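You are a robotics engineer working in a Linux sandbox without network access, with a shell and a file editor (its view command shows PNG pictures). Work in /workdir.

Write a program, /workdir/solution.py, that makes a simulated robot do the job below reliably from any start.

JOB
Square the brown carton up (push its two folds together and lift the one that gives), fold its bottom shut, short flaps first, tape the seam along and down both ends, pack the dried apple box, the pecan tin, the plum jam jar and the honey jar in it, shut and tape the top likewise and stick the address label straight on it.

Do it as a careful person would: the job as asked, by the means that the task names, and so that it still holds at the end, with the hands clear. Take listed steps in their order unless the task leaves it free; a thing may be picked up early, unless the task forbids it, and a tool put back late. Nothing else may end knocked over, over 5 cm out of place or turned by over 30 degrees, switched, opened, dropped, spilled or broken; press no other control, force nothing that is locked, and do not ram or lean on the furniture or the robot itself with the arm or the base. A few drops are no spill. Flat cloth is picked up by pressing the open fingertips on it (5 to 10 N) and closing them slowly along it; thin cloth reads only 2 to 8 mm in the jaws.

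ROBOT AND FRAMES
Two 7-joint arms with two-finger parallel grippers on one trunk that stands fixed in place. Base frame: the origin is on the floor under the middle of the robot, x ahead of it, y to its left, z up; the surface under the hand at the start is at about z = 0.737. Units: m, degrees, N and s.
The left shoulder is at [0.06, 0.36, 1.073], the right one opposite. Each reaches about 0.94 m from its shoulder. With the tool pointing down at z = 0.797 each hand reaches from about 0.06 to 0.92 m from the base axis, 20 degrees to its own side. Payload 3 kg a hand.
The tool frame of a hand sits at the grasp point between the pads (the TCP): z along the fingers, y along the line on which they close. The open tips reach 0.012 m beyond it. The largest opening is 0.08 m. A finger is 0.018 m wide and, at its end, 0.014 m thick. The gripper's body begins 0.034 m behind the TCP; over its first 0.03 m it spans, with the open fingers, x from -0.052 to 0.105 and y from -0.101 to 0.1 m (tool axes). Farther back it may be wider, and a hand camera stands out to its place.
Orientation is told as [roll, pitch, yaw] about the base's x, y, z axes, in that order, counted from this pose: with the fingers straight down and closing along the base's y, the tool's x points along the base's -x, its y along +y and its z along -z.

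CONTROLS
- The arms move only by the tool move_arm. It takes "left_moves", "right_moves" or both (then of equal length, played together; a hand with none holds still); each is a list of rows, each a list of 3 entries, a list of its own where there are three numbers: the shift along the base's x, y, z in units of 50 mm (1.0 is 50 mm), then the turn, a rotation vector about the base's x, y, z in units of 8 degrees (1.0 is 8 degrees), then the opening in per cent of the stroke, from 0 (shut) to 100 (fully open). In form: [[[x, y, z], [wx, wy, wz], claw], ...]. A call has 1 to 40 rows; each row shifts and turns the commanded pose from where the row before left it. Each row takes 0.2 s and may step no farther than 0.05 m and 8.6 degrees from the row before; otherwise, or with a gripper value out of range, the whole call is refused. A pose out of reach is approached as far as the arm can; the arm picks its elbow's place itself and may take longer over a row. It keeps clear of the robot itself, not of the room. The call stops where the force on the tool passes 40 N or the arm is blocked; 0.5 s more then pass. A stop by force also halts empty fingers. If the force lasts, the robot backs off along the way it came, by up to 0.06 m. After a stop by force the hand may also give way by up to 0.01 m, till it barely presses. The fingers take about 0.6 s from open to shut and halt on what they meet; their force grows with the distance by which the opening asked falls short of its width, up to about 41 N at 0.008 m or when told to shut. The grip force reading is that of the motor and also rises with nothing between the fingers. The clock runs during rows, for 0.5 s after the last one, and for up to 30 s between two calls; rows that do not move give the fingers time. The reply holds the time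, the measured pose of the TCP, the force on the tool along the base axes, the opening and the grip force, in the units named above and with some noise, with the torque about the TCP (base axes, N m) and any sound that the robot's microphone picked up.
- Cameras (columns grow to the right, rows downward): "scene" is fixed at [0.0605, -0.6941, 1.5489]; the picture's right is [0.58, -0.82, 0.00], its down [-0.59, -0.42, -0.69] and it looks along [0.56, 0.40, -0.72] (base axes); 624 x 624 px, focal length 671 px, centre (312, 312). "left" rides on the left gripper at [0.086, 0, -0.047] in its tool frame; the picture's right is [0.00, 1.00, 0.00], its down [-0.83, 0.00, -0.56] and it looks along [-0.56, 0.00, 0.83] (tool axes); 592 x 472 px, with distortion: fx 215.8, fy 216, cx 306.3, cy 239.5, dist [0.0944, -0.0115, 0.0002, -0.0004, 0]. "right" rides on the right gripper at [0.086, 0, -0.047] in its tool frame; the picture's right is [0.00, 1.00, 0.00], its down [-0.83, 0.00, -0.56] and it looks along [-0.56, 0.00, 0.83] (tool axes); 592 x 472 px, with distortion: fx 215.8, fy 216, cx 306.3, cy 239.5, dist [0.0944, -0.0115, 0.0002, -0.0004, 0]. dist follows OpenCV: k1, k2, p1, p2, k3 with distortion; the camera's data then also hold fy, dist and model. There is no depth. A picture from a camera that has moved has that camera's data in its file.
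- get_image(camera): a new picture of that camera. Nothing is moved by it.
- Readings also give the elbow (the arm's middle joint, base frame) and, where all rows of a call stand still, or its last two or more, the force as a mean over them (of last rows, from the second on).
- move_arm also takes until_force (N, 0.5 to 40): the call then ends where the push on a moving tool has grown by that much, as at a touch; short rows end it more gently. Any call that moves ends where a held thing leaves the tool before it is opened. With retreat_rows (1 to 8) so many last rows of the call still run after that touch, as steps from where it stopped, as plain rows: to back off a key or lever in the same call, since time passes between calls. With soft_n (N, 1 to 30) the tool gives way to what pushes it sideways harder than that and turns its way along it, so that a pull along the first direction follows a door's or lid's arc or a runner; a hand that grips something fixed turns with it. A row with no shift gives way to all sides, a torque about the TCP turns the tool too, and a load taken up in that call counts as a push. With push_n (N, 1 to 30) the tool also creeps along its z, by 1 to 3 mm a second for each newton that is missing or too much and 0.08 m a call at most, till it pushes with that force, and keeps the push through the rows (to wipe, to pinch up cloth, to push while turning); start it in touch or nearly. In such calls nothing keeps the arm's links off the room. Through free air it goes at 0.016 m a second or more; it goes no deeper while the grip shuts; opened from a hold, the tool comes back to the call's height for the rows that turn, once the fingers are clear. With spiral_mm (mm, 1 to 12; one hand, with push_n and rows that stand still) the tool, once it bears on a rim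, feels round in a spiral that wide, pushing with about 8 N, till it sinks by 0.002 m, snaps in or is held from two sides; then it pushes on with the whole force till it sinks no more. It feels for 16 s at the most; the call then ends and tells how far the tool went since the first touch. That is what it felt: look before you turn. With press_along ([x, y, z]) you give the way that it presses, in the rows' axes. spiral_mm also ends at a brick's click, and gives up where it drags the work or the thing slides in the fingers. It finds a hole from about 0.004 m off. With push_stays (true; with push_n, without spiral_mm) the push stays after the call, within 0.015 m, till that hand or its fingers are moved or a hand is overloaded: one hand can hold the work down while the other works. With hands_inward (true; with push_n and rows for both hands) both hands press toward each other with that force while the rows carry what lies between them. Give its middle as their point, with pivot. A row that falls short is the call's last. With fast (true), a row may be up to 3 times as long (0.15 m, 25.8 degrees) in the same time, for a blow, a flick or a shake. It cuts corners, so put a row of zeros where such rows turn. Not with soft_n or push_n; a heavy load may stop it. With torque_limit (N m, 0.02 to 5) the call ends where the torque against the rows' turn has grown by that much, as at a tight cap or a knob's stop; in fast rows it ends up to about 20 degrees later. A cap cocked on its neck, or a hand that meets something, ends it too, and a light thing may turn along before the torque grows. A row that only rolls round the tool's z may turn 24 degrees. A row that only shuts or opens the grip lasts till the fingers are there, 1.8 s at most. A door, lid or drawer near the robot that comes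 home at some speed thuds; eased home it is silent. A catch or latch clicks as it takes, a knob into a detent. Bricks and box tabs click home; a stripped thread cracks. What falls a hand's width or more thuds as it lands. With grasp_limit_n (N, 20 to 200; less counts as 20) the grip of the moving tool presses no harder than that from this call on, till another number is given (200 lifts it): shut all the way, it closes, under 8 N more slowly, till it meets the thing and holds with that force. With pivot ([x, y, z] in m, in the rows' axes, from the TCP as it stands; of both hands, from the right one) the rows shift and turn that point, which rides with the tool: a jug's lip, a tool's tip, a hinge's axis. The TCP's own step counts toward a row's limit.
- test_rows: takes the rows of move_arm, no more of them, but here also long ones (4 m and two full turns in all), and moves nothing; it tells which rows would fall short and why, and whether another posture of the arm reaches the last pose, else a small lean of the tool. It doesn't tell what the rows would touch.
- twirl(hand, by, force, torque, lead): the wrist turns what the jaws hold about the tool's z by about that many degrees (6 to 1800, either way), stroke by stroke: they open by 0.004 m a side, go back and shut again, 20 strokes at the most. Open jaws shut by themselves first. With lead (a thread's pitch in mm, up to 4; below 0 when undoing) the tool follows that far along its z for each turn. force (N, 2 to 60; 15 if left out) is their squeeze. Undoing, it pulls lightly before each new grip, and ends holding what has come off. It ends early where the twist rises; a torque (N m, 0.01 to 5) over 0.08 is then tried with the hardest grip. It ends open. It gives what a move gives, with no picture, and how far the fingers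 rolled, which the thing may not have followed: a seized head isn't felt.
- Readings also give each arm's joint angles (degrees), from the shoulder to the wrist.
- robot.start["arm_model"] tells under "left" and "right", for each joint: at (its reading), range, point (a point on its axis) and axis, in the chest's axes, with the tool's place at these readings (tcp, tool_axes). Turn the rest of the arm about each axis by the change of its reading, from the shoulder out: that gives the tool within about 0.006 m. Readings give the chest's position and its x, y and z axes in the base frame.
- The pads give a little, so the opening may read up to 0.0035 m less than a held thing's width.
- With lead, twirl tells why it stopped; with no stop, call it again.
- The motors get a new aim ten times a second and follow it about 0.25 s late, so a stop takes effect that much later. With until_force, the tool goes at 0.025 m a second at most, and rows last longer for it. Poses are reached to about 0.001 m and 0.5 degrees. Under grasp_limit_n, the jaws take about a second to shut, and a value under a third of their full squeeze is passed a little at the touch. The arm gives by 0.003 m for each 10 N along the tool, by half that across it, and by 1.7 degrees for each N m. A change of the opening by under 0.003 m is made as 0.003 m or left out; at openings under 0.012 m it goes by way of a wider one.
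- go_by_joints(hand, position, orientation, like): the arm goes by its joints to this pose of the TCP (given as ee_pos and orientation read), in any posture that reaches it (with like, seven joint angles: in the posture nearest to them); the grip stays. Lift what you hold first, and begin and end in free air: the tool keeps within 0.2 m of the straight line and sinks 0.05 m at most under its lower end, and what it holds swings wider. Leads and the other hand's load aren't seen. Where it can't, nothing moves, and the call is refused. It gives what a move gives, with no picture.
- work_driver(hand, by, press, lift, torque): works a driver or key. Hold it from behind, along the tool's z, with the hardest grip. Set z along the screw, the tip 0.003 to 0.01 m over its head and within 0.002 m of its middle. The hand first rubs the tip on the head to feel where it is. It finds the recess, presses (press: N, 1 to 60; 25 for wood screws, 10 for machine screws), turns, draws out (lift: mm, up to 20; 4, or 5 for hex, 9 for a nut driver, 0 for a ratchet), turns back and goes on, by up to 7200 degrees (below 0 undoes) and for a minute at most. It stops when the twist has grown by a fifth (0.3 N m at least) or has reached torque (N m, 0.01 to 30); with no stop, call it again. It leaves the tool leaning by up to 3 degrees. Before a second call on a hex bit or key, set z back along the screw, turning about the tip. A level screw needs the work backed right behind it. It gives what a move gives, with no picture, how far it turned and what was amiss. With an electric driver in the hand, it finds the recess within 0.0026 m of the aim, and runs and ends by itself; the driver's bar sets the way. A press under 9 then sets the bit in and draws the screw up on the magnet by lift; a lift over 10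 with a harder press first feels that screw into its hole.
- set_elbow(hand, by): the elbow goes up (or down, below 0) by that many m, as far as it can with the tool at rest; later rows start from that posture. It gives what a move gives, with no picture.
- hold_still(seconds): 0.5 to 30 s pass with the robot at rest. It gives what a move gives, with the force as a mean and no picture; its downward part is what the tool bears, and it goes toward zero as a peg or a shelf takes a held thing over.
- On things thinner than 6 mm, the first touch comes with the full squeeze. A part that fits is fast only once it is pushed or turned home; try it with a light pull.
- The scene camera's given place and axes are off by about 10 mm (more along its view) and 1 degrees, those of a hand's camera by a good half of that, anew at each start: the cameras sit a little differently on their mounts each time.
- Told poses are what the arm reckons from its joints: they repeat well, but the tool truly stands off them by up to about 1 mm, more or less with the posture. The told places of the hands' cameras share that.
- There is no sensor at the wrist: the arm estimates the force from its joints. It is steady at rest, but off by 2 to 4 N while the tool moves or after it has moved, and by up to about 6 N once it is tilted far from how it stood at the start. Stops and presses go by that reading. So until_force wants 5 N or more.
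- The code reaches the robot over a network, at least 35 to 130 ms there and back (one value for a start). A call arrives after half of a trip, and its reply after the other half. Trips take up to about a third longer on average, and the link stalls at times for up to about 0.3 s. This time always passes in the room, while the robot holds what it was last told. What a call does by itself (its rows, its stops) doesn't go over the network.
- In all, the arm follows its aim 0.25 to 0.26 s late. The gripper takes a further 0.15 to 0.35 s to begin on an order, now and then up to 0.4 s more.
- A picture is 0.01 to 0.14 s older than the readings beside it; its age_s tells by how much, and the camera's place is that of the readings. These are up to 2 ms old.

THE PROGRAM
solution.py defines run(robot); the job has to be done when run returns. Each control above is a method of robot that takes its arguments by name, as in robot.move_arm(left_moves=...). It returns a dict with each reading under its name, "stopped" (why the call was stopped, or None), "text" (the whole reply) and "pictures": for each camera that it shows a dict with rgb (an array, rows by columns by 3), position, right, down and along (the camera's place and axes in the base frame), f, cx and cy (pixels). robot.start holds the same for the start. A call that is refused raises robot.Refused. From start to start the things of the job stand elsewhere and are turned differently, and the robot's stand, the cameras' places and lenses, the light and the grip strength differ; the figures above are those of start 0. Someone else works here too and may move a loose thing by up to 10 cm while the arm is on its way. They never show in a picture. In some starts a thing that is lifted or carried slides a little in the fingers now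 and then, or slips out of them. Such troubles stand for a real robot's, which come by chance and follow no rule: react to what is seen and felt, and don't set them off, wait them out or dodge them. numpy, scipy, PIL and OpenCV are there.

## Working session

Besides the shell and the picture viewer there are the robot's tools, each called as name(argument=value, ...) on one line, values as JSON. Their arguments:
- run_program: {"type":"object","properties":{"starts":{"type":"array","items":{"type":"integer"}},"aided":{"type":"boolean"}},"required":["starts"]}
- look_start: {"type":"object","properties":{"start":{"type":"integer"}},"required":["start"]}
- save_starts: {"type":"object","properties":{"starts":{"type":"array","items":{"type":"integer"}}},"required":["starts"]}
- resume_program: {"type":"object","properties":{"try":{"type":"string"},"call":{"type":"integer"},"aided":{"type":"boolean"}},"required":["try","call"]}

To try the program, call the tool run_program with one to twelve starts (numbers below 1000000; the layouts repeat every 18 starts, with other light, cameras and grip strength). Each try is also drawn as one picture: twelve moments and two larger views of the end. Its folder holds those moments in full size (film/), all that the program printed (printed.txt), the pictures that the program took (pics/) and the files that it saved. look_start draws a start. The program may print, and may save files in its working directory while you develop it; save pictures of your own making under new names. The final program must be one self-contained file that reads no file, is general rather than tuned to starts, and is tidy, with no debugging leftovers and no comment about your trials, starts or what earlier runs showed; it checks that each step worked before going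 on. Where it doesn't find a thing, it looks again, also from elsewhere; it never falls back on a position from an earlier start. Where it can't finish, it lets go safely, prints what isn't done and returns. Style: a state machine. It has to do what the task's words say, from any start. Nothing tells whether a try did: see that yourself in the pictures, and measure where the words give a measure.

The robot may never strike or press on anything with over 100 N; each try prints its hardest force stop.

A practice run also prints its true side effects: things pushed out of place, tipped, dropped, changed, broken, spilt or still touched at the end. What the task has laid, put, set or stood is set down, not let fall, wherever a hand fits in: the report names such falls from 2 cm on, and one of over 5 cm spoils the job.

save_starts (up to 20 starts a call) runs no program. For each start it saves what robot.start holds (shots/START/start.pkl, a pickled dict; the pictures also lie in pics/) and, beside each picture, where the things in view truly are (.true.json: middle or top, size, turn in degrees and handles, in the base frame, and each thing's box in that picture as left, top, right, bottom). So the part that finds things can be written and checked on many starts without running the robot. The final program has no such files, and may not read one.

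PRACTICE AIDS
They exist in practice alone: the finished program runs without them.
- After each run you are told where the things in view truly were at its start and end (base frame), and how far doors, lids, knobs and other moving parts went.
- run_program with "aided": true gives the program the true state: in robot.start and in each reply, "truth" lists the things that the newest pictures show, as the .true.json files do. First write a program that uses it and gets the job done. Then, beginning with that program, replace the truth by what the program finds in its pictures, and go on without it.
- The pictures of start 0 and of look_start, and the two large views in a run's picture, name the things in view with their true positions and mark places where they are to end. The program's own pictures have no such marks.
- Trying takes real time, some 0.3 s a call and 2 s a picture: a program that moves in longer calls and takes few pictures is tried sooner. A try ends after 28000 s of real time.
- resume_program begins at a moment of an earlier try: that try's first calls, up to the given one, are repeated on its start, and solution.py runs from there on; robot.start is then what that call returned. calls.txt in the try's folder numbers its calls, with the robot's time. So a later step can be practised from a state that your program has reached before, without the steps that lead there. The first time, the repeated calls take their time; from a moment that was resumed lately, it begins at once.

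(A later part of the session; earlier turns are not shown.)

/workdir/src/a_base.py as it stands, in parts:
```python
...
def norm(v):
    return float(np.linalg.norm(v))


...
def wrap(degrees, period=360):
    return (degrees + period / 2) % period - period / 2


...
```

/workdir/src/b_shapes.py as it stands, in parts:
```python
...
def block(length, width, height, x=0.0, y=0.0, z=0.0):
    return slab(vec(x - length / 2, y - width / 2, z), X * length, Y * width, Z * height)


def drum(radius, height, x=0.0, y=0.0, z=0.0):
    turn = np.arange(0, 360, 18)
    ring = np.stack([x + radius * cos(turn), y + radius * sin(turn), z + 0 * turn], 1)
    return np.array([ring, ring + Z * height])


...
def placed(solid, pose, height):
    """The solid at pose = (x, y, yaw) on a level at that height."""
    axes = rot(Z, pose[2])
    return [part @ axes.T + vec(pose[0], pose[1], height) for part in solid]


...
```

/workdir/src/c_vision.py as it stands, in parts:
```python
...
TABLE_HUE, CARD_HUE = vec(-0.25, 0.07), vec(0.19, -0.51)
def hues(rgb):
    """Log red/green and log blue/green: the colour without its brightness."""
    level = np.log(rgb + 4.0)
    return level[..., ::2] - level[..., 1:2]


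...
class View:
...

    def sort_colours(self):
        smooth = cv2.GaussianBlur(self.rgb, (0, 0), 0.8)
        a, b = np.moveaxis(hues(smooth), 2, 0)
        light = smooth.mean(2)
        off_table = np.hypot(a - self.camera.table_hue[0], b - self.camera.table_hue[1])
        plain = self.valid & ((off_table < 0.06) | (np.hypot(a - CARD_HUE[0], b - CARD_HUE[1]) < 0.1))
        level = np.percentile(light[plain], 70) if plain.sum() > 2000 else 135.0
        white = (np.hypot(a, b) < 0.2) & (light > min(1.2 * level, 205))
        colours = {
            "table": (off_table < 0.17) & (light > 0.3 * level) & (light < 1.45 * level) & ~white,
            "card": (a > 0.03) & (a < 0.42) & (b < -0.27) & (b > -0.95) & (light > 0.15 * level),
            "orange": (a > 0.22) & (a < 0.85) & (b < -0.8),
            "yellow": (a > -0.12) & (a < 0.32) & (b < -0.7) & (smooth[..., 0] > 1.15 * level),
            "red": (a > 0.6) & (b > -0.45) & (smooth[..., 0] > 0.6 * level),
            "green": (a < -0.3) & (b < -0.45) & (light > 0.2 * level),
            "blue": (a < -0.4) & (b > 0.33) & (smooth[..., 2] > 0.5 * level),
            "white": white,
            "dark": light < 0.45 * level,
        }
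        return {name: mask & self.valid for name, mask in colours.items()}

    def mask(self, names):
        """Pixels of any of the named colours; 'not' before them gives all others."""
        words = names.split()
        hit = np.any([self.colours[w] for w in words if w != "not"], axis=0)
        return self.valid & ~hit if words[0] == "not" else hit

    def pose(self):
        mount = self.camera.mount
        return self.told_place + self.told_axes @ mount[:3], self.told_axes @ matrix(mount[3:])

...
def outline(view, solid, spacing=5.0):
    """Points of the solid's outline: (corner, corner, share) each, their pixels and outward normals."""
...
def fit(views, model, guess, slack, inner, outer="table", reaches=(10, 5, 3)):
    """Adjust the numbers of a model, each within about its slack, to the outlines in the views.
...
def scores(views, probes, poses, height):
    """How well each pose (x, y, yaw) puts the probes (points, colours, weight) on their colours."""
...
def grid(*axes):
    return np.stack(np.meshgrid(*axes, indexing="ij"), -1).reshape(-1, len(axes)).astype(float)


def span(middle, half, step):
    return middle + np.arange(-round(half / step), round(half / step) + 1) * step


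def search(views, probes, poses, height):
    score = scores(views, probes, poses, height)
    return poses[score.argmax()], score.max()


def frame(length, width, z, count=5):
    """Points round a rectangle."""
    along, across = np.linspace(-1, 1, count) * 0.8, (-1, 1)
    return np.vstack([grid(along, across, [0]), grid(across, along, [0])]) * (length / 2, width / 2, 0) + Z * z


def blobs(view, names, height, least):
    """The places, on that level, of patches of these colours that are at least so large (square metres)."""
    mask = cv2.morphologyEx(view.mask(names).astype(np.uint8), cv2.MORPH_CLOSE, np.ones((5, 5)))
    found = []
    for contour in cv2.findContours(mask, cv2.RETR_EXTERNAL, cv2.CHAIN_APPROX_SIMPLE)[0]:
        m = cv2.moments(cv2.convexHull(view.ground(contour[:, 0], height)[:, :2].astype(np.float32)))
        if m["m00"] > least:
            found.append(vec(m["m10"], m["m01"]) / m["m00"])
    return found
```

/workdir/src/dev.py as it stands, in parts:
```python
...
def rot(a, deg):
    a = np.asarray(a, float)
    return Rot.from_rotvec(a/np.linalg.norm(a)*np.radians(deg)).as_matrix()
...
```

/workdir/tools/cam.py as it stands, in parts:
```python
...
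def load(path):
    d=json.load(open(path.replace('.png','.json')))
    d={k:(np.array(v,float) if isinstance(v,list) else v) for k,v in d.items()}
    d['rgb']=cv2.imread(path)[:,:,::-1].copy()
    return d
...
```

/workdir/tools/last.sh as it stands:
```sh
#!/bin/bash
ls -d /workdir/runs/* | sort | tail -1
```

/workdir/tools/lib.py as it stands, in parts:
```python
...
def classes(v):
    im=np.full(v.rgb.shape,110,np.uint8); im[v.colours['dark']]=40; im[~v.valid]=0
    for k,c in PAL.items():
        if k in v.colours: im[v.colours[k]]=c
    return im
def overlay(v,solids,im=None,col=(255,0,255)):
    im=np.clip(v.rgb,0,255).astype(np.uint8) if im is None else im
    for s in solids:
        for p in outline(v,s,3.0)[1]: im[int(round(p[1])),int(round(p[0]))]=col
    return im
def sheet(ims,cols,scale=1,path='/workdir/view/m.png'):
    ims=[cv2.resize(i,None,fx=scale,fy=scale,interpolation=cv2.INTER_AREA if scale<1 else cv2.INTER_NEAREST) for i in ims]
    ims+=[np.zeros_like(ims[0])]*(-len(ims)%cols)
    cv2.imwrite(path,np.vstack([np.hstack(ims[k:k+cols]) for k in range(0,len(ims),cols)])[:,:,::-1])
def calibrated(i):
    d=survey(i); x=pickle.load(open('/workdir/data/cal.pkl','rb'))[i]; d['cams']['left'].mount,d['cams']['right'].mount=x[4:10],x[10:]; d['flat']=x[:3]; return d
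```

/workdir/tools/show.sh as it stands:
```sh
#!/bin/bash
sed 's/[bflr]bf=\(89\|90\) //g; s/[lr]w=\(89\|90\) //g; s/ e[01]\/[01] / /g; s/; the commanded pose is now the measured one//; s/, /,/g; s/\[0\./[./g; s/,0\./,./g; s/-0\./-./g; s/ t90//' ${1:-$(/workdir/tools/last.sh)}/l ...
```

```bash
cd /workdir && python3 -c "
import pickle,numpy as np
np.set_printoptions(precision=3,suppress=True,linewidth=220)
for i in range(18):
    d=pickle.load(open(f'data/s{i}.pkl','rb')); T=d['T']
    c=(np.array(T['brown carton']['centre'])+T['brown carton back wall']['centre'])/2
    def g(n):
        t=T.get(n); 
        return '(%.2f,%.2f,%d)'%(*(t.get('centre') or t.get('middle') or t.get('top'))[:2],t['yaw']) if t else None
    print(i,'C(%.2f,%.2f,%d)'%(c[0],c[1],T['brown carton']['yaw']),'gun',g('red tape gun'),'leaf',g('leaflet'),'lab',g('address label'),'A',g('dried apple box'),'T',g('pecan tin'),'P',g('plum jam jar'),'H',g('honey jar'))
print(list(T))
for k in ('leaflet','red tape gun','address label'): print(T[k])
s=pickle.load(open('shots/0/start.pkl','rb')); print(s.keys()); print(s['arm_model'])
"
```

```text
0 C(0.61,-0.31,-100) gun (0.58,-0.61,-16) leaf (0.90,-0.43,-90) lab (0.79,0.06,-72) A (0.57,0.03,-103) T (0.68,0.16,-87) P (0.66,0.06,106) H (0.49,0.07,81)
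1 C(0.60,-0.35,-81) gun (0.71,-0.71,-9) leaf (0.94,-0.38,-89) lab (0.85,-0.07,-77) A (0.55,0.03,-87) T (0.67,0.03,-162) P (0.58,-0.08,87) H (0.47,-0.14,-51)
2 C(0.64,-0.11,-98) gun (0.71,-0.46,1) leaf (0.93,-0.12,-102) lab (0.70,0.20,-95) A (0.48,0.25,-70) T (0.64,0.34,-26) P (0.60,0.17,115) H (0.46,0.14,-80)
3 C(0.65,-0.15,-83) gun (0.68,-0.52,21) leaf (1.02,-0.14,-97) lab (0.79,0.19,-109) A (0.53,0.32,49) T (0.66,0.19,19) P (0.63,0.27,92) H (0.56,0.16,120)
4 C(0.72,-0.15,-73) gun (0.78,-0.47,19) leaf (1.01,-0.01,-80) lab (0.71,0.28,-99) A (0.56,0.15,-101) T (0.56,0.28,-96) P (0.50,0.03,-50) H (0.71,0.14,117)
5 C(0.62,-0.21,-90) gun (0.63,-0.54,10) leaf None lab (0.71,0.14,-90) A (0.47,0.18,-56) T (0.59,0.22,-176) P (0.57,0.14,-98) H (0.48,0.03,-84)
6 C(0.48,-0.26,-70) gun (0.60,-0.58,22) leaf (0.86,-0.17,-70) lab (0.60,0.12,-79) A (0.34,0.19,-89) T (0.45,0.24,-69) P (0.49,0.06,-89) H (0.39,0.03,-93)
7 C(0.61,-0.24,-122) gun (0.64,-0.54,23) leaf (0.93,-0.29,-90) lab (0.70,0.10,-69) A (0.46,0.06,-97) T (0.51,0.21,119) P (0.41,0.24,98) H (0.45,-0.10,-88)
8 C(0.59,-0.19,-85) gun (0.63,-0.52,15) leaf None lab (0.65,0.17,-85) A (0.52,0.07,-172) T (0.56,0.17,-90) P (0.57,0.27,-176) H (0.41,0.24,2)
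9 C(0.59,-0.37,-94) gun (0.53,-0.69,8) leaf (0.86,-0.29,-90) lab (0.72,0.02,-77) A (0.54,0.14,-176) T (0.60,0.01,22) P (0.47,-0.06,-155) H (0.61,-0.11,-3)
10 C(0.60,-0.21,-82) gun (0.67,-0.49,13) leaf (0.92,-0.11,-85) lab (0.61,0.21,-98) A (0.41,0.28,69) T (0.50,0.17,19) P (0.56,0.08,-99) H (0.38,0.09,-7)
11 C(0.61,-0.32,-114) gun (0.68,-0.62,-17) leaf (0.98,-0.28,-94) lab (0.76,-0.03,-83) A (0.52,0.06,-152) T (0.59,0.18,160) P (0.59,-0.05,137) H (0.48,0.16,37)
12 C(0.64,-0.19,-106) gun (0.72,-0.50,0) leaf (1.01,-0.19,-88) lab (0.85,0.12,-62) A (0.57,0.24,-69) T (0.70,0.29,52) P (0.68,0.11,-157) H (0.53,0.10,-76)
13 C(0.58,-0.27,-86) gun (0.66,-0.61,-4) leaf None lab (0.77,0.13,-104) A (0.52,0.20,134) T (0.64,0.15,81) P (0.61,0.03,94) H (0.52,0.06,-103)
14 C(0.49,-0.43,-83) gun (0.59,-0.70,-1) leaf (0.81,-0.40,-102) lab (0.70,-0.04,-99) A (0.46,0.09,-113) T (0.58,-0.00,118) P (0.49,-0.14,-73) H (0.43,-0.06,-179)
15 C(0.70,-0.36,-114) gun None leaf None lab (0.84,0.01,-79) A (0.57,0.11,-20) T (0.71,0.05,-134) P (0.88,-0.16,-37) H (0.58,-0.00,-103)
16 C(0.64,-0.30,-70) gun (0.61,-0.61,17) leaf (0.97,-0.38,-84) lab (0.84,0.01,-93) A (0.57,0.15,30) T (0.70,0.10,88) P (0.61,0.01,-107) H (0.52,0.02,70)
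17 C(0.49,-0.26,-94) gun (0.55,-0.61,22) leaf (0.87,-0.36,-95) lab (0.62,0.05,-90) A (0.40,0.12,-91) T (0.50,0.15,-2) P (0.50,0.23,-37) H (0.40,0.01,71)
['brown carton', 'dried apple box', 'brown carton inside', 'pecan tin', 'plum jam jar', 'honey jar', 'address label', 'label feeder', 'brown carton left wall', 'brown carton back wall', 'brown carton left top flap', 'brown carton front top flap', 'brown carton left bottom flap', 'brown carton front bottom flap', 'brown carton back top flap', 'brown carton back bottom flap', 'brown carton right top flap', 'brown carton right wall', 'red tape gun', 'brown carton right bottom flap', 'strainer hopper', 'leaflet']
{'name': 'leaflet', 'centre': [0.873, -0.362, 0.873], 'size': [0.42, 0.193, 0.265], 'yaw': -95.0, 'tilt': 0, 'foot_top_z': [0.74, 1.006]}
{'name': 'red tape gun', 'centre': [0.548, -0.614, 0.769], 'size': [0.307, 0.125, 0.058], 'yaw': 22.0, 'tilt': 0, 'foot_top_z': [0.74, 0.798], 'handles': [[0.467, -0.664, 0.769]]}
{'name': 'address label', 'centre': [0.616, 0.051, 0.815], 'size': [0.076, 0.114, 0.0], 'yaw': -90.0, 'tilt': 0, 'foot_top_z': [0.815, 0.816]}
dict_keys(['stopped', 'text', 't', 'left_ee_pos', 'left_orientation', 'left_force', 'left_moment', 'left_grip_width', 'left_gripper_force', 'left_joint angles', 'left_elbow', 'right_ee_pos', 'right_orientation', 'right_force', 'right_moment', 'right_grip_width', 'right_gripper_force', 'right_joint angles', 'right_elbow', 'chest position', 'chest axes', 'pictures', 'arm_model'])
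{'left': {'at': [7.6, -4.47, 7.43, 126.54, 0.73, 57.8, 14.69], 'range': [[-164.0, 164.0], [-99.0, 99.0], [-164.0, 164.0], [6.0, 174.0], [-164.0, 164.0], [-33.0, 179.0], [-209.0, 119.0]], 'point': [[0.06, 0.36, 0.0], [0.06, 0.36, 0.0], [0.0356, 0.3633, 0.315], [0.115, 0.3419, 0.3214], [0.4719, 0.2476, 0.1872], [0.4719, 0.2476, 0.1872], [0.5572, 0.2253, 0.0804]], 'axis': [[0.0, 0.0, -1.0], [0.1322, 0.9912, 0.0], [0.0773, -0.0103, -0.997], [0.2589, 0.9658, 0.0101], [-0.8196, 0.2142, 0.5314], [0.2524, 0.9676, -0.0007], [-0.0014, 0.0011, 1.0]], 'slides': [False, False, False, False, False, False, False], 'tcp': [0.5573, 0.2252, -0.0196], 'tool_axes': [[-1.0, -0.0012, -0.0014], [-0.0012, 1.0, -0.0011], [0.0014, -0.0011, -1.0]]}, 'right': {'at': [0.95, -3.82, 2.22, 128.83, 0.2, 55.07, 3.03], 'range': [[-164.0, 164.0], [-99.0, 99.0], [-164.0, 164.0], [6.0, 174.0], [-164.0, 164.0], [-33.0, 179.0], [-209.0, 119.0]], 'point': [[0.06, -0.36, 0.0], [0.06, -0.36, 0.0], [0.039, -0.3604, 0.3153], [0.1212, -0.3558, 0.3208], [0.4824, -0.3361, 0.168], [0.4824, -0.3361, 0.168], [0.5702, -0.3314, 0.0609]], 'axis': [[0.0, 0.0, 1.0], [-0.0167, 0.9999, 0.0], [-0.0666, -0.0011, 0.9978], [-0.0554, 0.9985, -0.0026], [0.8178, 0.0439, -0.5738], [-0.0533, 0.9986, 0.0003], [-0.0015, 0.0002, -1.0]], 'slides': [False, False, False, False, False, False, False], 'tcp': [0.57, -0.3314, -0.0391], 'tool_axes': [[-1.0, -0.0005, 0.0015], [-0.0005, 1.0, 0.0002], [-0.0015, 0.0002, -1.0]]}}
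```

```bash
cd /workdir && for r in 010 014; do echo == $r; (cat runs/${r}_start0/log.txt 2>/dev/null || cat runs/${r}_start0/printed.txt) | cut -c1-200 | head -40; done
```

```text
== 010
#1  L 651,-84,852 o-0,-3,-101 F0.2,0.2,0.4 w40.0 e0/0 | R 571,-524,854 o0,15,80 F1.5,0.5,-0.7 w40.0 e1/0  lw=2 rw=2 carton:[0.626, -0.223, 0.739] y-100 t0
#2  L 652,-84,752 o0,-3,-100 F-0.5,-0.4,1.0 w40.0 e1/0 | R 571,-525,753 o-0,15,80 F-1.6,-0.4,0.0 w40.0 e0/0  lw=2 rw=2 carton:[0.626, -0.223, 0.739] y-100 t0
#3  R 576,-499,752 o0,15,80 F-2.8,-12.1,-1.2 w40.0 e5/0  lw=2 rw=2 carton:[0.63, -0.206, 0.74] y-100 t0
#4 pic scene  lw=2 rw=2 carton:[0.63, -0.206, 0.74] y-100 t0
#5  R 576,-492,772 o0,15,80 F-1.3,-18.7,-2.7 w40.0 e5/0  lw=8 rw=8 carton:[0.63, -0.202, 0.739] y-101 t0
#6  R 581,-477,833 o-0,20,80 F-2.7,-11.2,0.6 w40.0 e5/0  lw=30 rw=30 carton:[0.629, -0.206, 0.739] y-100 t0
#7  L 646,-113,752 o-0,-5,-100 F1.0,10.6,-0.4 w40.0 e0/0 | R 576,-493,859 o0,35,80 F-0.5,-10.6,1.3 w40.0 e1/0  lw=40 rw=40 carton:[0.622, -0.241, 0.74] y-100 t0
#8  L 641,-141,752 o0,-10,-100 F2.9,9.6,-1.2 w40.0 e0/0 | R 576,-502,880 o-0,35,80 F-2.6,-7.6,4.1 w40.0 e1/0  lw=50 rw=50 carton:[0.617, -0.27, 0.74] y-100 t1
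#9  L 638,-161,752 o0,-17,-100 F2.2,11.1,-0.5 w40.0 e1/0 | R 577,-498,897 o0,35,80 F-1.2,-8.4,7.4 w40.0 e1/0  lw=61 rw=61 carton:[0.613, -0.291, 0.741] y-100 t1
#10  L 638,-160,753 o0,-18,-100 F3.0,10.6,-0.4 w40.0 e1/1 | R 580,-473,910 o-0,35,80 F-0.4,-10.0,6.7 w40.0 e1/0  lw=71 rw=71 carton:[0.613, -0.292, 0.742] y-100 t1
#11  L 639,-157,753 o-0,-18,-100 F3.8,18.1,-0.7 w40.0 e3/1 | R 583,-460,915 o0,35,80 F-3.8,-13.1,12.6 w40.0 e2/0  lw=77 rw=77 carton:[0.613, -0.297, 0.741] y-100 t1
#12 pic scene  lw=77 rw=77 carton:[0.613, -0.297, 0.741] y-100 t1
#13 pic left  lw=77 rw=77 carton:[0.613, -0.297, 0.741] y-100 t1
#14  L 639,-128,754 o0,-16,-101 F-0.2,-0.7,-0.6 w40.0 e9/1  lw=77 rw=77 carton:[0.611, -0.296, 0.739] y-100 t0
#15  L 640,-128,852 o0,-16,-100 F-0.9,-1.0,0.1 w40.0 e2/0  lw=77 rw=77 carton:[0.611, -0.296, 0.739] y-100 t0
#16  L 686,113,952 o0,-16,-101 F-0.6,0.9,-1.8 w40.0 e1/0  rw=77 carton:[0.611, -0.296, 0.739] y-100 t0
#17 pic scene  rw=77 carton:[0.611, -0.296, 0.739] y-100 t0
#18 80 R 586,-444,918 o0,35,80 F-1.7,-7.0,19.0 w39.8 e2/0  rw=81 carton:[0.612, -0.296, 0.739] y-100 t0
#19 90 R 591,-413,920 o0,35,80 F1.3,-2.7,5.0 w40.0 e3/0  rw=92 carton:[0.612, -0.295, 0.739] y-100 t0
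#20 100 R 594,-390,906 o-0,35,79 F-2.3,-3.3,-2.2 w40.0 e10/0  lw=25 rw=25 carton:[0.628, -0.206, 0.739] y-101 t0
#21 110 R 601,-361,909 o-0,35,80 F-0.3,-1.4,-2.0 w40.0 e1/0  lw=25 rw=25 carton:[0.628, -0.206, 0.739] y-101 t0
#22 120 R 606,-334,896 o-0,35,80 F-1.2,-1.6,-0.4 w40.0 e1/0  lw=25 rw=25 carton:[0.628, -0.206, 0.739] y-101 t0
#23 130 R 610,-310,879 o0,35,80 F-0.5,-4.1,0.0 w40.0 e1/0  lw=25 rw=25 carton:[0.628, -0.206, 0.739] y-101 t0
#24 pic scene  lw=25 rw=25 carton:[0.628, -0.206, 0.739] y-101 t0
#25 120 R 606,-334,898 o-0,35,80 F1.2,0.9,-2.5 w40.0 e1/0  lw=25 rw=25 carton:[0.628, -0.206, 0.739] y-101 t0
#26 110 R 601,-359,910 o-0,35,80 F-0.5,0.2,-2.0 w40.0 e1/0  lw=25 rw=25 carton:[0.628, -0.206, 0.739] y-101 t0
#27 100 R 596,-387,918 o-0,35,80 F-1.0,-1.0,-0.9 w40.0 e0/0  lw=25 rw=25 carton:[0.628, -0.206, 0.739] y-101 t0
#28 90 R 591,-416,920 o0,35,80 F-0.5,3.0,-1.3 w40.0 e0/0  lw=25 rw=25 carton:[0.628, -0.206, 0.739] y-101 t0
#29 80 R 586,-445,918 o-0,35,80 F-1.2,0.8,-3.7 w40.0 e0/0  rw=25 carton:[0.628, -0.206, 0.739] y-101 t0
#30  R 576,-494,918 o-0,35,80 F-0.4,1.1,-0.9 w40.0 e1/0  lw=25 rw=25 carton:[0.628, -0.206, 0.739] y-101 t0
#31 pic scene  lw=25 rw=25 carton:[0.628, -0.206, 0.739] y-101 t0
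#32 still   lw=25 rw=25 carton:[0.628, -0.206, 0.739] y-101 t0
#33 pic scene  lw=25 rw=25 carton:[0.628, -0.206, 0.739] y-101 t0
== 014
#1  L 620,-249,985 o0,-15,-100 F-1.1,0.2,-0.1 w40.0 e1/0  lw=77 rw=77 carton:[0.611, -0.295, 0.739] y-100 t0
#2  L 619,-251,929 o-0,-15,-100 F-0.5,-1.4,-0.4 w40.0 e1/0  lw=77 rw=77 carton:[0.612, -0.295, 0.739] y-100 t0
#3  L 620,-251,925 o0,-16,-100 F-0.5,-3.5,15.9 w40.0 e2/1  lw=77 rw=77 carton:[0.611, -0.295, 0.739] y-100 t0
#4  R 578,-484,930 o0,34,80 F0.0,1.1,-2.2 w40.0 e6/0  lw=77 rw=77 carton:[0.611, -0.295, 0.739] y-100 t0
#5  L 626,-212,929 o0,-15,-100 F-3.6,-1.5,15.4 w40.0 e1/0  lw=90 rw=90 carton:[0.612, -0.295, 0.739] y-100 t0
#6  R 388,-407,986 o0,0,20 F0.5,1.2,-0.9 w40.0 e1/0  lw=90 rw=90 carton:[0.612, -0.295, 0.739] y-100 t0
#7 pic right  lw=90 carton:[0.612, -0.295, 0.739] y-100 t0
#8  L 639,-140,912 o-0,-15,-100 F-1.5,-0.2,4.1 w39.8 e2/0  lw=116 carton:[0.612, -0.295, 0.739] y-100 t0
#9 160 L 655,-55,815 o-0,-15,-100 F0.7,-1.4,4.0 w39.8 e1/0  bbf=-1 lbf=3 ltf=1 lw=135 carton:[0.61, -0.291, 0.807] y-100 t34
#10 still L 655,-55,814 o-0,-15,-100 F-0.6,-0.3,4.6 w40.0  bbf=-1 lbf=3 ltf=1 lw=135 carton:[0.611, -0.291, 0.807] y-100 t34
#11 150 L 652,-68,846 o0,-15,-100 F-0.8,-0.8,-0.7 w40.0 e1/0  bbf=-1 lbf=1 ltf=1 lw=133 rw=133 carton:[0.605, -0.305, 0.776] y-101 t18
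#12 140 L 649,-84,871 o0,-15,-100 F-1.3,-1.4,0.1 w40.0 e1/0  bbf=-1 lbf=1 ltf=1 lw=133 rw=133 carton:[0.603, -0.311, 0.752] y-101 t6
#13 130 L 646,-105,892 o-0,-15,-100 F-0.7,-0.8,-0.2 w40.0 e0/0  bbf=-1 lbf=1 ltf=1 lw=128 rw=128 carton:[0.602, -0.311, 0.74] y-102 t0
#14 120 L 642,-128,909 o0,-15,-100 F-0.9,-0.4,0.1 w40.0 e1/0  bbf=-1 lbf=1 ltf=1 lw=118 rw=118 carton:[0.602, -0.311, 0.739] y-102 t0
#15 110 L 636,-156,922 o0,-15,-100 F-1.2,0.4,1.2 w40.0 e1/0  bbf=-1 lbf=1 ltf=1 lw=107 rw=107 carton:[0.602, -0.311, 0.739] y-102 t0
#16 100 L 632,-183,930 o0,-15,-100 F-1.3,-0.2,0.2 w40.0 e1/0  bbf=-1 lbf=1 ltf=1 lw=91 rw=91 carton:[0.602, -0.311, 0.739] y-102 t0
#17 90 L 626,-212,932 o-0,-15,-100 F0.2,0.3,0.0 w40.0 e1/0  bbf=-1 lbf=1 ltf=1 lw=88 carton:[0.602, -0.311, 0.739] y-102 t0
#18  L 626,-212,959 o-0,-15,-100 F-0.2,-1.3,-0.5 w40.0 e0/0  bbf=-1 lbf=1 ltf=1 lw=88 rw=88 carton:[0.602, -0.311, 0.739] y-102 t0
#19 pic right  bbf=-1 lbf=1 ltf=1 lw=88 rw=88 carton:[0.602, -0.311, 0.739] y-102 t0
#20 still   bbf=-1 lbf=1 ltf=1 lw=88 rw=88 carton:[0.602, -0.311, 0.739] y-102 t0
#21 pic scene  bbf=-1 lbf=1 ltf=1 lw=88 rw=88 carton:[0.602, -0.311, 0.739] y-102 t0
```

```bash
cd /workdir && tools/show.sh runs/029_start0 | head -40; tools/show.sh runs/022_start0 | head -16
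```

```text
#1  L 487,-211,1065 o-18,71,102 F0.8,-3.4,-.3 w80.1  ltf=1 carton:[.584,-.349,.874] y1
#2  L 499,-20,1049 o-0,0,0 F0.0,.0,.8 w80.1  ltf=1 carton:[.584,-.349,.874] y1
#3  R 530,-610,1016 o0,-0,-16 F-.2,-2.5,-5.3 w22.1  ltf=1 carton:[.584,-.349,.874] y1
#4  R 529,-609,786 o0,-0,-16 F-.5,-.9,-5.1 w22.1  ltf=1 carton:[.584,-.349,.874] y1
#5  R 530,-609,767 o0,-1,-16 F0.4,.0,-.7 w22.1  ltf=1 carton:[.584,-.349,.874] y1
#6 grip R 530,-609,766 o0,0,-16 F2.2,-2.2,-.1 w47.9  ltf=1 carton:[.584,-.349,.874] y1
#7  R 529,-610,1016 o0,-0,-16 F-1.3,-1.2,-2.1 w47.9  ltf=1 carton:[.584,-.349,.874] y1
#8 pic scene  ltf=1 carton:[.584,-.349,.874] y1
carton [ 0.582 -.262  0.   ] 1.0
#9 gbj L 579,-100,1045 o-0,-78,-89 F-1.0,-3.1,-1.2 w80.1  ltf=1 carton:[.584,-.349,.874] y1
[70.4,26.4,-44.8,113.2,113.4,72.0,-128.3]
#10 gbj R 585,-425,1044 o0,-78,91 F3.1,-1.1,-2.1 w47.9  ltf=1 carton:[.584,-.349,.874] y1
[-11.3,21.8,-19.3,109.6,65.1,107.9,-139.4]
#11  L 580,-139,845 o-0,-78,-89 F-1.1,-1.1,.4 w47.9 | R 584,-384,845 o-0,-78,91 F2.6,-.2,-.4 w47.9  ltf=1 carton:[.584,-.349,.874] y1
#12 pic scene  ltf=1 carton:[.584,-.349,.874] y1
[62.7,52.2,-34.1,102.7,129.8,78.3,-139.7] [-10.0,42.5,-15.1,108.4,69.7,98.6,-155.9]
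#13  L 580,-160,845 o-0,-78,-89 F-.4,-2.5,-1.8 w47.9 | R 584,-364,844 o0,-78,91 F2.9,-1.8,-1.3 w47.9  ltf=1 carton:[.584,-.349,.874] y1
#14  L 582,-161,845 o-0,-78,-89 F-2.5,8.5,.6 w47.9 e2/0 | R 584,-364,844 o0,-78,90 F4.1,-10.9,-.4 w47.9  ltf=1 carton:[.584,-.349,.874] y1
{'left': array([ 0.0019,-.0013, 0.0002]),'right': array([-.0002, 0.0005,-.0003])}
#15  L 582,-190,833 o0,78,91 F-3.8,10.5,-2.1 w48.2 e3/0 | R 584,-394,836 o1,78,-89 F3.6,-11.0,-1.1 w48.2  ltf=1 carton:[.584,-.38,.801] y-180 t91
#16  L 583,-191,823 o0,79,91 F-2.2,8.9,5.3 w48.2 e5/1 | R 585,-395,824 o3,78,-87 F0.6,-13.2,9.1 w47.9 e3/0  ltf=1 carton:[.584,-.38,.79] y-180
#17 pic scene  btf=1 carton:[.584,-.38,.79] y-180
[39.3,53.3,-2.3,90.4,116.6,60.0,33.8] [-7.2,46.5,-19.4,106.3,72.3,100.7,21.8]
#18  L 580,-156,820 o-0,78,90 F-2.2,-2.8,-1.4 w47.9 e7/1 | R 584,-428,820 o1,78,-88 F2.8,1.2,-1.6 w47.9 e9/1  btf=1 carton:[.584,-.38,.79] y-180
#19  L 581,-157,1020 o0,78,91 F-1.0,-3.1,-2.5 w47.9 | R 584,-427,1020 o0,78,-89 F0.7,-1.2,-.3 w47.9  btf=1 carton:[.584,-.38,.79] y-180
#20  L 550,-101,1050 o-0,0,-0 F-1.3,.4,-.1 w47.9 | R 550,-501,1051 o-0,0,-0 F0.9,-.8,-1.0 w47.9  btf=1 carton:[.584,-.38,.79] y-180
#21 pic scene  btf=1 ltf=1 carton:[.584,-.38,.79] y-180
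carton [ 0.5835 -.293   0.    ] -179.5
#22  L 581,-137,980 o0,-15,-89 F0.2,-.4,.1 w80.1 | R 585,-449,980 o0,-15,91 F1.1,-.9,-.5 w80.1  btf=1 ltf=1 carton:[.584,-.38,.79] y-180
#23  L 582,-229,964 o0,-10,-90 F-.5,.7,.2 w80.1 | R 584,-356,964 o-0,-10,90 F0.9,-2.4,-1.7 w80.1  btf=1 ltf=1 carton:[.584,-.38,.79] y-180
#24  L 584,-229,903 o0,-10,-90 F-.4,.0,.4 w80.1 | R 583,-358,902 o0,-10,91 F-.5,-1.1,.8 w80.1  btf=1 ltf=1 carton:[.584,-.38,.79] y-180
#25 pic scene  btf=1 carton:[.584,-.38,.79] y-180
[48.2,51.1,-1.5,67.5,9.6,54.4,-47.5] [16.5,11.8,-18.1,131.6,21.6,39.6,-109.0]
#26  L 582,-148,856 o0,-5,-89 F0.2,-3.2,5.6 w80.1 e3/0 | R 586,-438,855 o0,-5,90 F0.0,2.4,4.9 w80.1 e3/0  btf=-89 ftf=-89 carton:[.584,-.38,.79] y-180
#27 still L 582,-148,856 o0,-5,-89 F0.4,-3.4,5.2 w80.1 | R 586,-438,855 o0,-5,90 F0.6,2.7,4.8 w80.1  btf=-90 ftf=-89 carton:[.584,-.38,.79] y-180
#28  L 582,-188,900 o-0,-5,-89 F-.3,.1,1.4 w80.1 e4/0 | R 584,-398,902 o0,-5,91 F-.6,-.9,-1.0 w80.1 e3/0  btf=-52 ftf=-51 carton:[.584,-.379,.79] y-180
#29  L 583,-147,995 o0,-5,-89 F-1.0,.1,.5 w80.1 | R 585,-439,995 o0,-5,91 F0.5,-1.5,-4.6 w80.1  btf=-52 ftf=-51 carton:[.584,-.379,.79] y-180
#30 pic scene  btf=-52 ftf=-51 ltf=1 carton:[.584,-.379,.79] y-180
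#1 pic scene  bbf=-1 lbf=1 ltf=1 rbf=1 carton:[.498,-.29,.874] y-93
carton [ 0.5845 -.296   0.    ] -93.0
(array([ 0.6011,-.474 , 0.9799]),array([[-.9986, 0.053 , 0.0046],
       [ 0.0532, 0.9948, 0.087 ],
       [-.    , 0.0872,-.9962]]))
#2  L 621,-101,1048 o-5,0,-3 F0.7,-.5,.6 w80.1 | R 598,-495,1049 o5,0,-3 F-.3,-1.2,-1.9 w80.1 e2/0  bbf=-1 lbf=1 ltf=1 rbf=1 carton:[.498,-.29,.874] y-93
#3  L 620,-107,989 o-5,0,-3 F-.6,.3,1.5 w80.1 | R 601,-487,988 o5,-0,-3 F-.4,.4,-1.2 w80.1  bbf=-1 lbf=1 ltf=1 rbf=1 carton:[.498,-.29,.874] y-93
#4  L 617,-177,904 o-5,-0,-3 F-.3,-1.7,4.6 w80.1 e3/0 | R 604,-417,903 o5,-0,-3 F-1.1,.3,4.5 w80.1 e3/0  bbf=-1 lbf=124 ltf=1 rbf=122 carton:[.498,-.29,.874] y-93
#5 pic scene  bbf=-1 lbf=124 ltf=1 rbf=122 carton:[.498,-.29,.874] y-93
#6  L 619,-144,970 o-5,0,-3 F0.2,-.7,.8 w80.1 e3/0 | R 602,-451,972 o5,0,-3 F-.8,.3,-2.0 w80.1 e3/0  bbf=-1 lbf=63 ltf=1 rbf=62 carton:[.498,-.29,.874] y-93
#7  L 619,-142,1048 o-5,0,-3 F-.1,-1.0,-.2 w80.1 | R 602,-452,1048 o5,0,-3 F-1.3,.2,-1.3 w80.1  bbf=-1 lbf=63 ltf=1 rbf=62 carton:[.498,-.29,.874] y-93
#8 pic scene  bbf=-1 lbf=63 ltf=1 rbf=62 carton:[.498,-.29,.874] y-93
#9  L 501,49,1100 o-0,-0,-0 F-1.0,.2,1.0 w80.1  bbf=-1 lbf=63 rbf=62 carton:[.498,-.29,.874] y-93
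carton [ 0.585  -.2955  0.    ] -93.3
#10  R 498,-291,1047 o-0,-0,-93 F-1.7,-1.7,-1.8 w31.6  bbf=-1 ftf=1 lbf=63 ltf=1 rbf=62 carton:[.498,-.29,.874] y-93
#11  R 498,-291,999 o0,0,-93 F-.6,-.8,-1.3 w31.6  bbf=-1 ftf=1 lbf=63 rbf=62 carton:[.498,-.29,.874] y-93
```

```bash
cd /workdir && python3 - <<'E'
import re
s=open('src/c_vision.py').read()
a=s.index('        white = (np.hypot(a, b) < 0.2)'); b=s.index('        return {name: mask & self.valid')
s=s[:a]+'''        light, strength, hue = light / level, np.hypot(a, b), np.degrees(np.arctan2(b, a))

        def tinted(first, last, least):
            return ((hue - first) % 360 < last - first) & (strength > least)

        white = (strength < 0.2) & (light > min(1.2, 205 / level))
        colours = {
            "table": (off_table < 0.15) & (light > 0.3) & (light < 1.45) & ~white,
            "card": tinted(-88, -52, 0.28) & (strength < 0.85) & (light > 0.15),
            "orange": tinted(-80, -50, 0.8),
            "yellow": tinted(-98, -70, 0.65) & (light > 0.8),
            "red": tinted(-35, 25, 0.5) & (light > 0.3),
            "green": tinted(-158, -112, 0.38) & (light > 0.2),
            "blue": tinted(112, 156, 0.45) & (light > 0.18) & (off_table > 0.22),
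            "pale": (light > min(1.15, 195 / level)) & (a > -0.12),
            "white": white,
            "dark": light < 0.55,
        }
'''+s[b:]
open('src/c_vision.py','w').write(s)
E
cat > /tmp/t3.py <<'E'
exec(open('/workdir/tools/lib.py').read())
ims=[]
for i in (2,9,17):
    d=calibrated(i)
    v=[s['view'] for s in d['shots'] if s['tag']=='over'][0]; w=[s['view'] for s in d['shots'] if s['tag']=='pecan tin'][0]
    ims+=[overlay(v,[]),classes(v),overlay(w,[]),classes(w)]
sheet(ims,4,0.8)
E
python3 /tmp/t3.py
```

```text
(no output)
```

View /workdir/view/m.png

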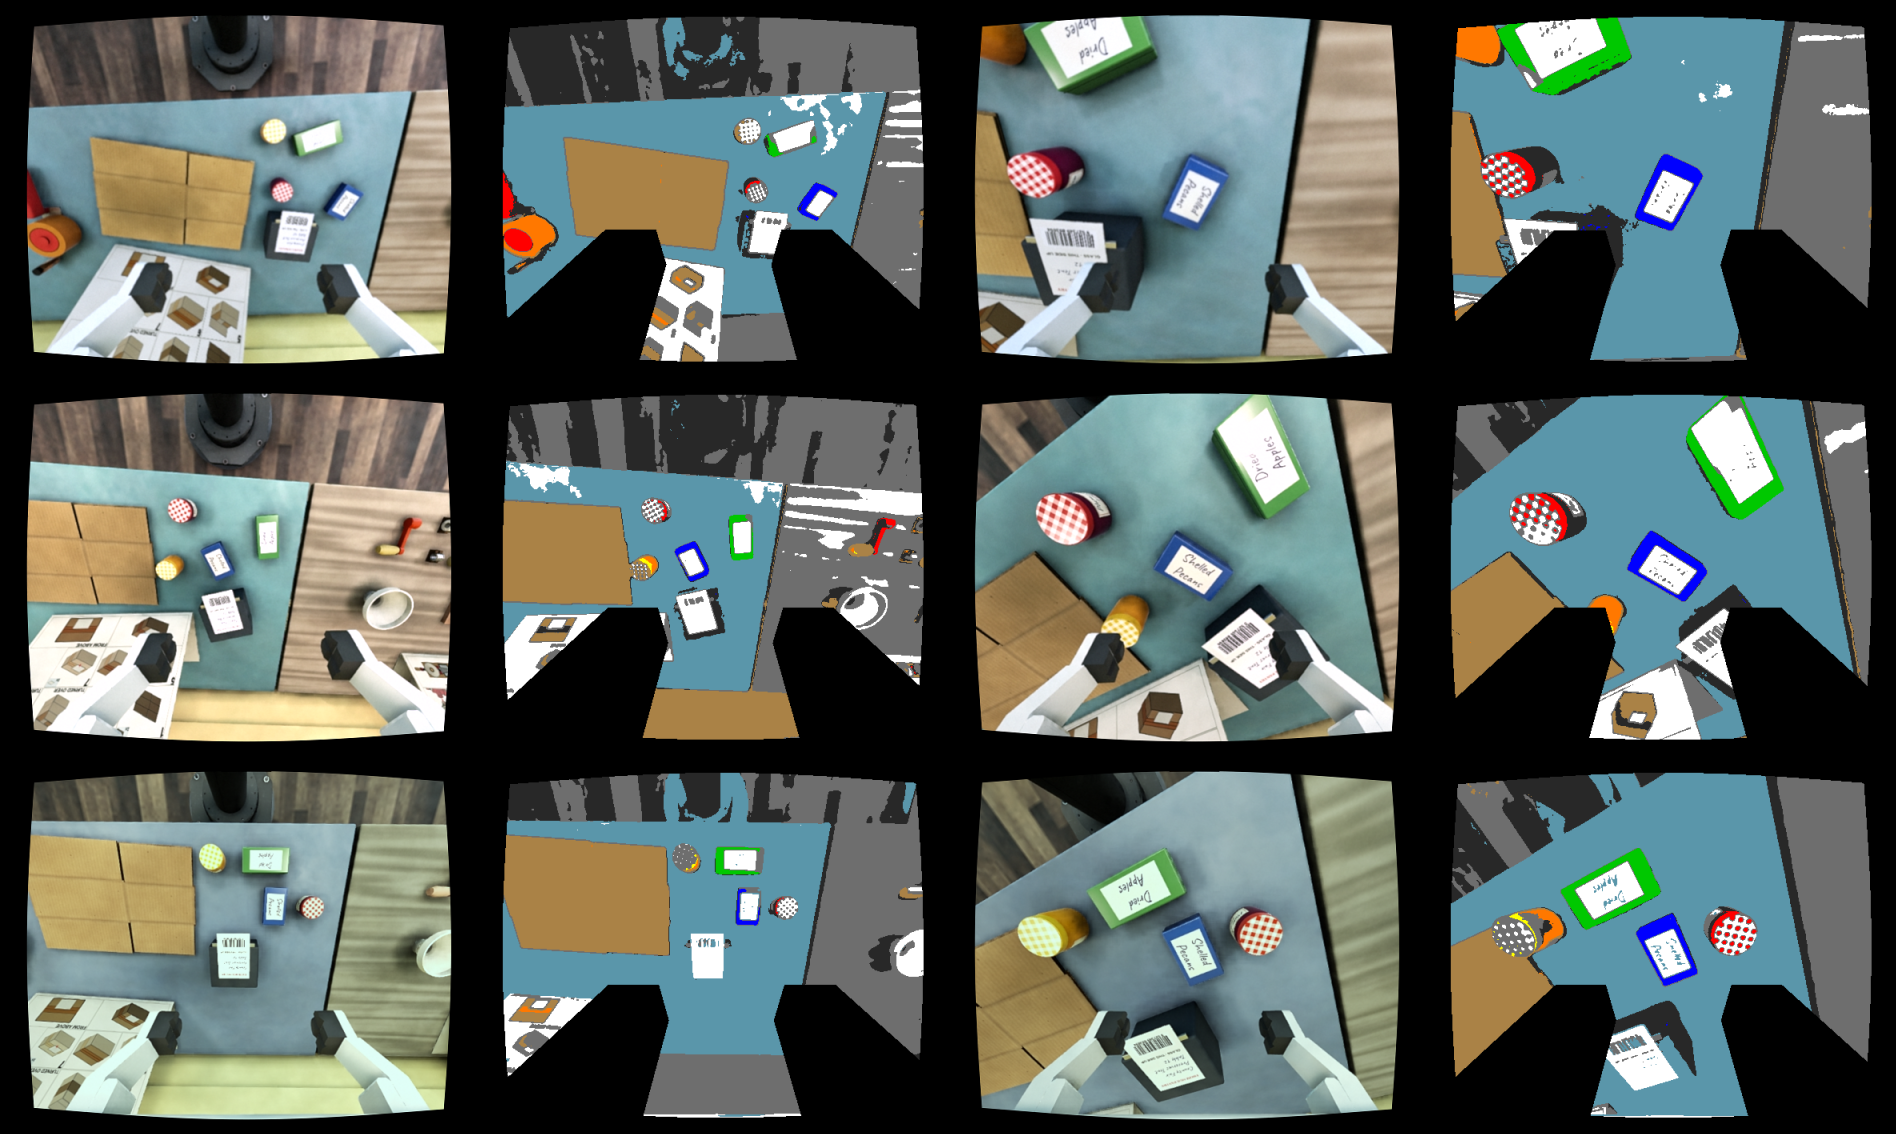

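```bash
cd /workdir && python3 - <<'E'
s=open('src/c_vision.py').read()
a=s.index('    def sort_colours(self):'); b=s.index('        return {name: mask & self.valid')
s=s[:a]+'''    def sort_colours(self):
        sharp, soft = (cv2.GaussianBlur(self.rgb, (0, 0), blur) for blur in (0.8, 2.5))
        off_table, off_card = (np.linalg.norm(hues(sharp) - h, axis=2) for h in (self.camera.table_hue, CARD_HUE))
        plain = self.valid & ((off_table < 0.06) | (off_card < 0.1))
        level = np.percentile(sharp.mean(2)[plain], 70) if plain.sum() > 2000 else 135.0

        def polar(rgb):
            a, b = np.moveaxis(hues(rgb), 2, 0)
            return np.degrees(np.arctan2(b, a)), np.hypot(a, b), rgb.mean(2) / level

        def tinted(image, first, last, weakest, darkest):
            return ((image[0] - first) % 360 < last - first) & (image[1] > weakest) & (image[2] > darkest)

        sharp, soft = polar(sharp), polar(soft)
        _, strength, light = sharp
        white = (strength < np.minimum(0.2, 1.5 * off_table)) & (light > min(1.2, 205 / level))
        cream = tinted(soft, -112, -62, 0.12, min(1.25, 200 / level))
        colours = {
            "table": (off_table < 0.15) & (light > 0.3) & (light < 1.5) & ~white,
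            "card": tinted(sharp, -88, -52, 0.28, 0.15) & (strength < 0.85),
            "orange": tinted(sharp, -92, -50, 0.76, 0.15),
            "red": tinted(sharp, -35, 25, 0.5, 0.3),
            "green": tinted(sharp, -158, -112, 0.3, 0.2),
            "blue": tinted(sharp, 112, 156, 0.4, 0.15) & (off_table > 0.2),
            "pink": tinted(soft, -45, 25, 0.1, 0.9) & (soft[1] < 0.6),
            "cream": cream,
            "white": white,
            "dark": light < 0.55,
        }
'''+s[b:]
s=s[:s.index('def blobs(')].rstrip()+'\n\n'
open('src/c_vision.py','w').write(s)
E
cat > src/d_things.py <<'E'

# --------------------------------------------------------------------------- the things

class Shape:
    """One way that a thing can rest: its solid, its size and the colours expected on and round it."""

    def __init__(self, solid, size, probes, inner, turns, outer="table"):
        self.solid, self.size, self.probes = solid, vec(*size), probes
        self.inner, self.outer, self.turns = inner, outer, turns

    def find(self, views, table, middle, reach, step=0.01):
        """The best pose within reach of middle, with the scores of its colours and of its outline."""
        places = grid(span(middle[0], reach[0], step), span(middle[1], reach[1], step), [0])
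        places = places[np.argsort(-scores(views, self.probes[:1], places, table))[:300]]
        poses = (places[:, None] + grid([0], [0], self.turns)).reshape(-1, 3)
        guess, _ = search(views, self.probes, poses, table)
        pose, quality = fit(views, lambda p: placed(self.solid, p, table), guess, (0.01, 0.01, 8),
                            self.inner, self.outer)
        return pose, scores(views, self.probes, pose[None], table)[0], quality


def box_shape(length, width, height, colour):
    probes = [(frame(length - 0.012, width - 0.008, height - 0.004), colour, 0.4),
              (grid(span(0, 0.04, 0.01), (-0.01, 0.01), [height / 2]), colour + " white", 0.3),
              (frame(length + 0.04, width + 0.04, height / 2), "not " + colour, 0.3)]
    return Shape([block(length, width, height)], (length, width, height), probes, "not table card", range(0, 180, 10))


def jar_shape(lid):
    probes = [(np.vstack([circle(0.008, JAR_HEIGHT), circle(0.016, JAR_HEIGHT)]), lid, 0.5),
              (circle(0.02, JAR_HEIGHT / 2), "not table", 0.2),
              (circle(0.042, JAR_HEIGHT), "not white " + lid, 0.3)]
    return Shape([drum(JAR_RADIUS, JAR_HEIGHT)], (2 * JAR_RADIUS, 2 * JAR_RADIUS, JAR_HEIGHT), probes, "not table", [0])


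JAR_RADIUS, JAR_HEIGHT, FEEDER_HEIGHT = 0.0255, 0.057, 0.075
GOODS = ("dried apple box", "pecan tin", "plum jam jar", "honey jar")
GUN, LABEL, LEAFLET = "tape gun", "address label", "leaflet"
LEAFLET_UP = vec(sin(20), 0, cos(20))
SHAPES = {
    "dried apple box": [box_shape(0.105, 0.052, 0.034, "green")],
    "pecan tin": [box_shape(0.09, 0.054, 0.03, "blue")],
    "plum jam jar": [jar_shape("pink")],
    "honey jar": [jar_shape("cream")],
    # The gun's origin is the middle of its roll; x points to its nose.
    GUN: [Shape([drum(0.055, 0.048, z=0.005), block(0.12, 0.02, 0.032, -0.1315, -0.025, 0.013)], (0.11, 0.11, 0.058),
                [(circle(0.02, 0.056), "red", 0.3), (circle(0.047, 0.054), "orange", 0.3),
                 (grid(span(-0.13, 0.05, 0.01), [-0.025], [0.04]), "red", 0.4)], "orange red", range(0, 360, 4))],
    LABEL: [Shape([block(0.114, 0.076, 0.0003, z=FEEDER_HEIGHT)], (0.114, 0.076, FEEDER_HEIGHT),
                  [(frame(0.104, 0.068, FEEDER_HEIGHT), "white", 0.5),
                   (frame(0.14, 0.1, FEEDER_HEIGHT), "table dark card", 0.5)],
                  "white", range(-60, 61, 6), "table dark card")],
}

E
python3 - <<'E'
s=open('/workdir/src/c_vision.py').read()
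s=s.rstrip()+'''


def circle(radius, z):
    return drum(radius, 0, z=z)[0, ::2]

'''
open('/workdir/src/c_vision.py','w').write(s)
E
cat > /tmp/t4.py <<'E'
exec(open('/workdir/tools/lib.py').read())
R={}
for i in range(18):
    d=calibrated(i); z=d['z0']; T=d['T']; T[GUN]=T.get('red tape gun')
    over=[s['view'] for s in d['shots'] if s['tag'] in('over','cal')]
    for n,(sh,) in SHAPES.items():
        if not T[n]: continue
        t0=time.time(); tr=vec(*T[n]['centre'][:2],T[n]['yaw'])
        if n==GUN: tr[:2]+=(rot(Z,tr[2])@vec(.038,.0075,0))[:2]
        if n==LABEL: tr[2]+=90
        def err(p): return [norm(p[:2]-tr[:2])*1000, 0 if 'jar' in n else abs(wrap(p[2]-tr[2],180))]
        p,sc,q=sh.find(over,z,(.62,-.2),(.33,.62),.012); row=[i,*err(p),sc,q,time.time()-t0]
        close=[s['view'] for s in d['shots'] if s['tag']==(n if n!=GUN else 'gun')]
        p,sc,q=sh.find(close,z,tr,(.12,.12)); R.setdefault(n,[]).append(row+[*err(p),sc,q])
for n,r in R.items():
    r=np.array(r); print(n,'med',np.median(r[:,1:],0))
    for x in r:
        if x[1]>4 or x[6]>2.5 or x[7]>2.5 or x[3]<.7 or x[8]<.7: print('   ',x)
E
python3 /tmp/t4.py
```

```text
dried apple box med [2.38 0.35 0.87 0.77 0.15 1.57 0.27 0.94 1.  ]
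    [0.   1.32 0.28 0.91 0.74 0.14 2.53 0.43 0.92 1.  ]
    [3.   4.13 1.11 0.87 0.77 0.15 3.29 0.18 0.98 1.  ]
    [5.   4.26 0.4  0.88 0.59 0.15 1.11 0.88 0.98 0.86]
    [14.    2.05  0.31  0.86  0.84  0.16  2.87  0.19  0.96  1.  ]
    [16.    0.65  0.16  0.83  0.76  0.15  2.71  0.61  0.94  1.  ]
pecan tin med [2.91 0.29 0.79 0.73 0.15 1.83 0.34 0.88 1.  ]
    [0.   3.01 0.06 0.76 0.62 0.15 3.21 0.25 0.87 1.  ]
    [2.   2.41 0.04 0.83 0.8  0.15 2.88 0.06 0.87 1.  ]
    [4.   4.88 0.48 0.79 0.66 0.15 1.45 0.01 0.88 0.98]
    [8.   4.84 0.22 0.76 0.55 0.14 1.87 0.17 0.87 0.84]
    [9.   4.03 0.23 0.77 0.74 0.16 0.69 0.36 0.83 1.  ]
    [14.    1.82  0.09  0.79  0.83  0.16  2.78  0.63  0.87  1.  ]
plum jam jar med [2.79 0.   0.97 0.75 0.07 1.75 0.   1.   0.87]
    [0.   1.33 0.   0.9  0.73 0.06 4.34 0.   1.   1.  ]
    [3.   3.54 0.   0.92 0.79 0.06 3.16 0.   1.   1.  ]
    [  7.   876.19   0.     0.46   0.08   0.06   1.22   0.     0.98   0.85]
    [8.   4.25 0.   0.96 0.75 0.06 1.63 0.   1.   1.  ]
    [13.    3.08  0.    0.99  0.89  0.07  2.79  0.    1.    1.  ]
    [14.    2.82  0.    0.96  0.75  0.07  3.08  0.    1.    0.88]
    [15.    3.38  0.    0.96  0.73  0.07  3.31  0.    0.84  0.8 ]
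    [16.    2.67  0.    0.99  0.71  0.07  3.03  0.    1.    0.67]
    [ 17.   875.05   0.     0.41   0.12   0.06   0.7    0.     0.65   0.86]
honey jar med [2.48 0.   0.97 0.85 0.07 1.65 0.   1.   1.  ]
    [0.   1.71 0.   0.99 0.73 0.06 3.14 0.   1.   1.  ]
    [   8.   1103.24    0.      0.71    0.12    0.06    1.33    0.      1.      1.  ]
    [ 10.   659.91   0.     0.82   0.12   0.06   0.53   0.     1.     1.  ]
    [13.    3.35  0.    1.    0.88  0.07  2.53  0.    1.    1.  ]
    [14.    3.39  0.    0.99  0.78  0.07  3.42  0.    1.    1.  ]
    [16.    2.34  0.    1.    0.77  0.07  3.03  0.    1.    1.  ]
tape gun med [1.43 0.51 0.94 0.48 0.33 2.82 0.62 1.   0.68]
    [0.   2.57 0.47 0.94 0.48 0.34 3.12 0.35 1.   0.69]
    [2.   2.29 0.47 0.93 0.41 0.33 3.05 0.39 1.   0.57]
    [4.   1.16 0.09 0.82 0.58 0.35 2.82 0.54 0.85 0.58]
    [5.   1.13 0.54 0.92 0.49 0.32 2.61 0.53 1.   0.69]
    [6.   1.47 0.92 0.97 0.5  0.32 3.25 0.98 1.   0.71]
    [8.   1.78 0.53 0.88 0.49 0.32 4.19 1.18 0.76 0.68]
    [9.   2.04 0.51 0.94 0.41 0.33 4.03 1.1  1.   0.69]
    [10.    0.67  0.81  0.82  0.46  0.34  2.85  0.99  0.7   0.6 ]
    [11.    1.47  0.08  0.99  0.53  0.34  3.03  0.91  1.    0.71]
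    [12.    0.65  0.47  0.97  0.57  0.35  2.75  0.62  1.    0.7 ]
    [13.    1.18  0.01  0.95  0.5   0.35  4.18  1.03  1.    0.63]
    [17.    2.05  0.39  0.86  0.47  0.34  2.53  0.38  0.85  0.7 ]
address label med [2.68 0.35 0.95 0.82 0.14 2.61 0.25 0.95 0.68]
    [0.   1.96 0.56 0.97 0.85 0.13 4.14 0.23 0.95 0.76]
    [  1.     3.23   0.05   0.95   0.81   0.14 105.85  42.94   0.57   0.19]
    [2.   1.56 0.37 0.94 0.85 0.14 2.85 0.27 0.95 0.67]
    [3.   2.27 0.89 0.96 0.76 0.14 3.78 0.17 0.95 0.75]
    [4.   5.57 0.12 0.95 0.81 0.14 2.83 0.17 0.95 0.79]
    [9.   3.14 0.   0.95 0.82 0.14 3.15 0.06 0.95 0.65]
    [10.    4.2   0.57  0.86  0.69  0.14  1.77  0.43  0.93  0.58]
    [ 12.   327.58  87.74   0.57   0.1    0.14   0.91   0.43   0.95   0.54]
    [13.    2.8   0.08  0.94  0.81  0.15  3.18  0.47  0.97  0.64]
    [14.    2.52  0.03  0.92  0.83  0.14  4.01  0.1   0.95  0.88]
    [16.    3.73  0.44  0.96  0.91  0.13  3.28  0.04  0.94  0.68]
```

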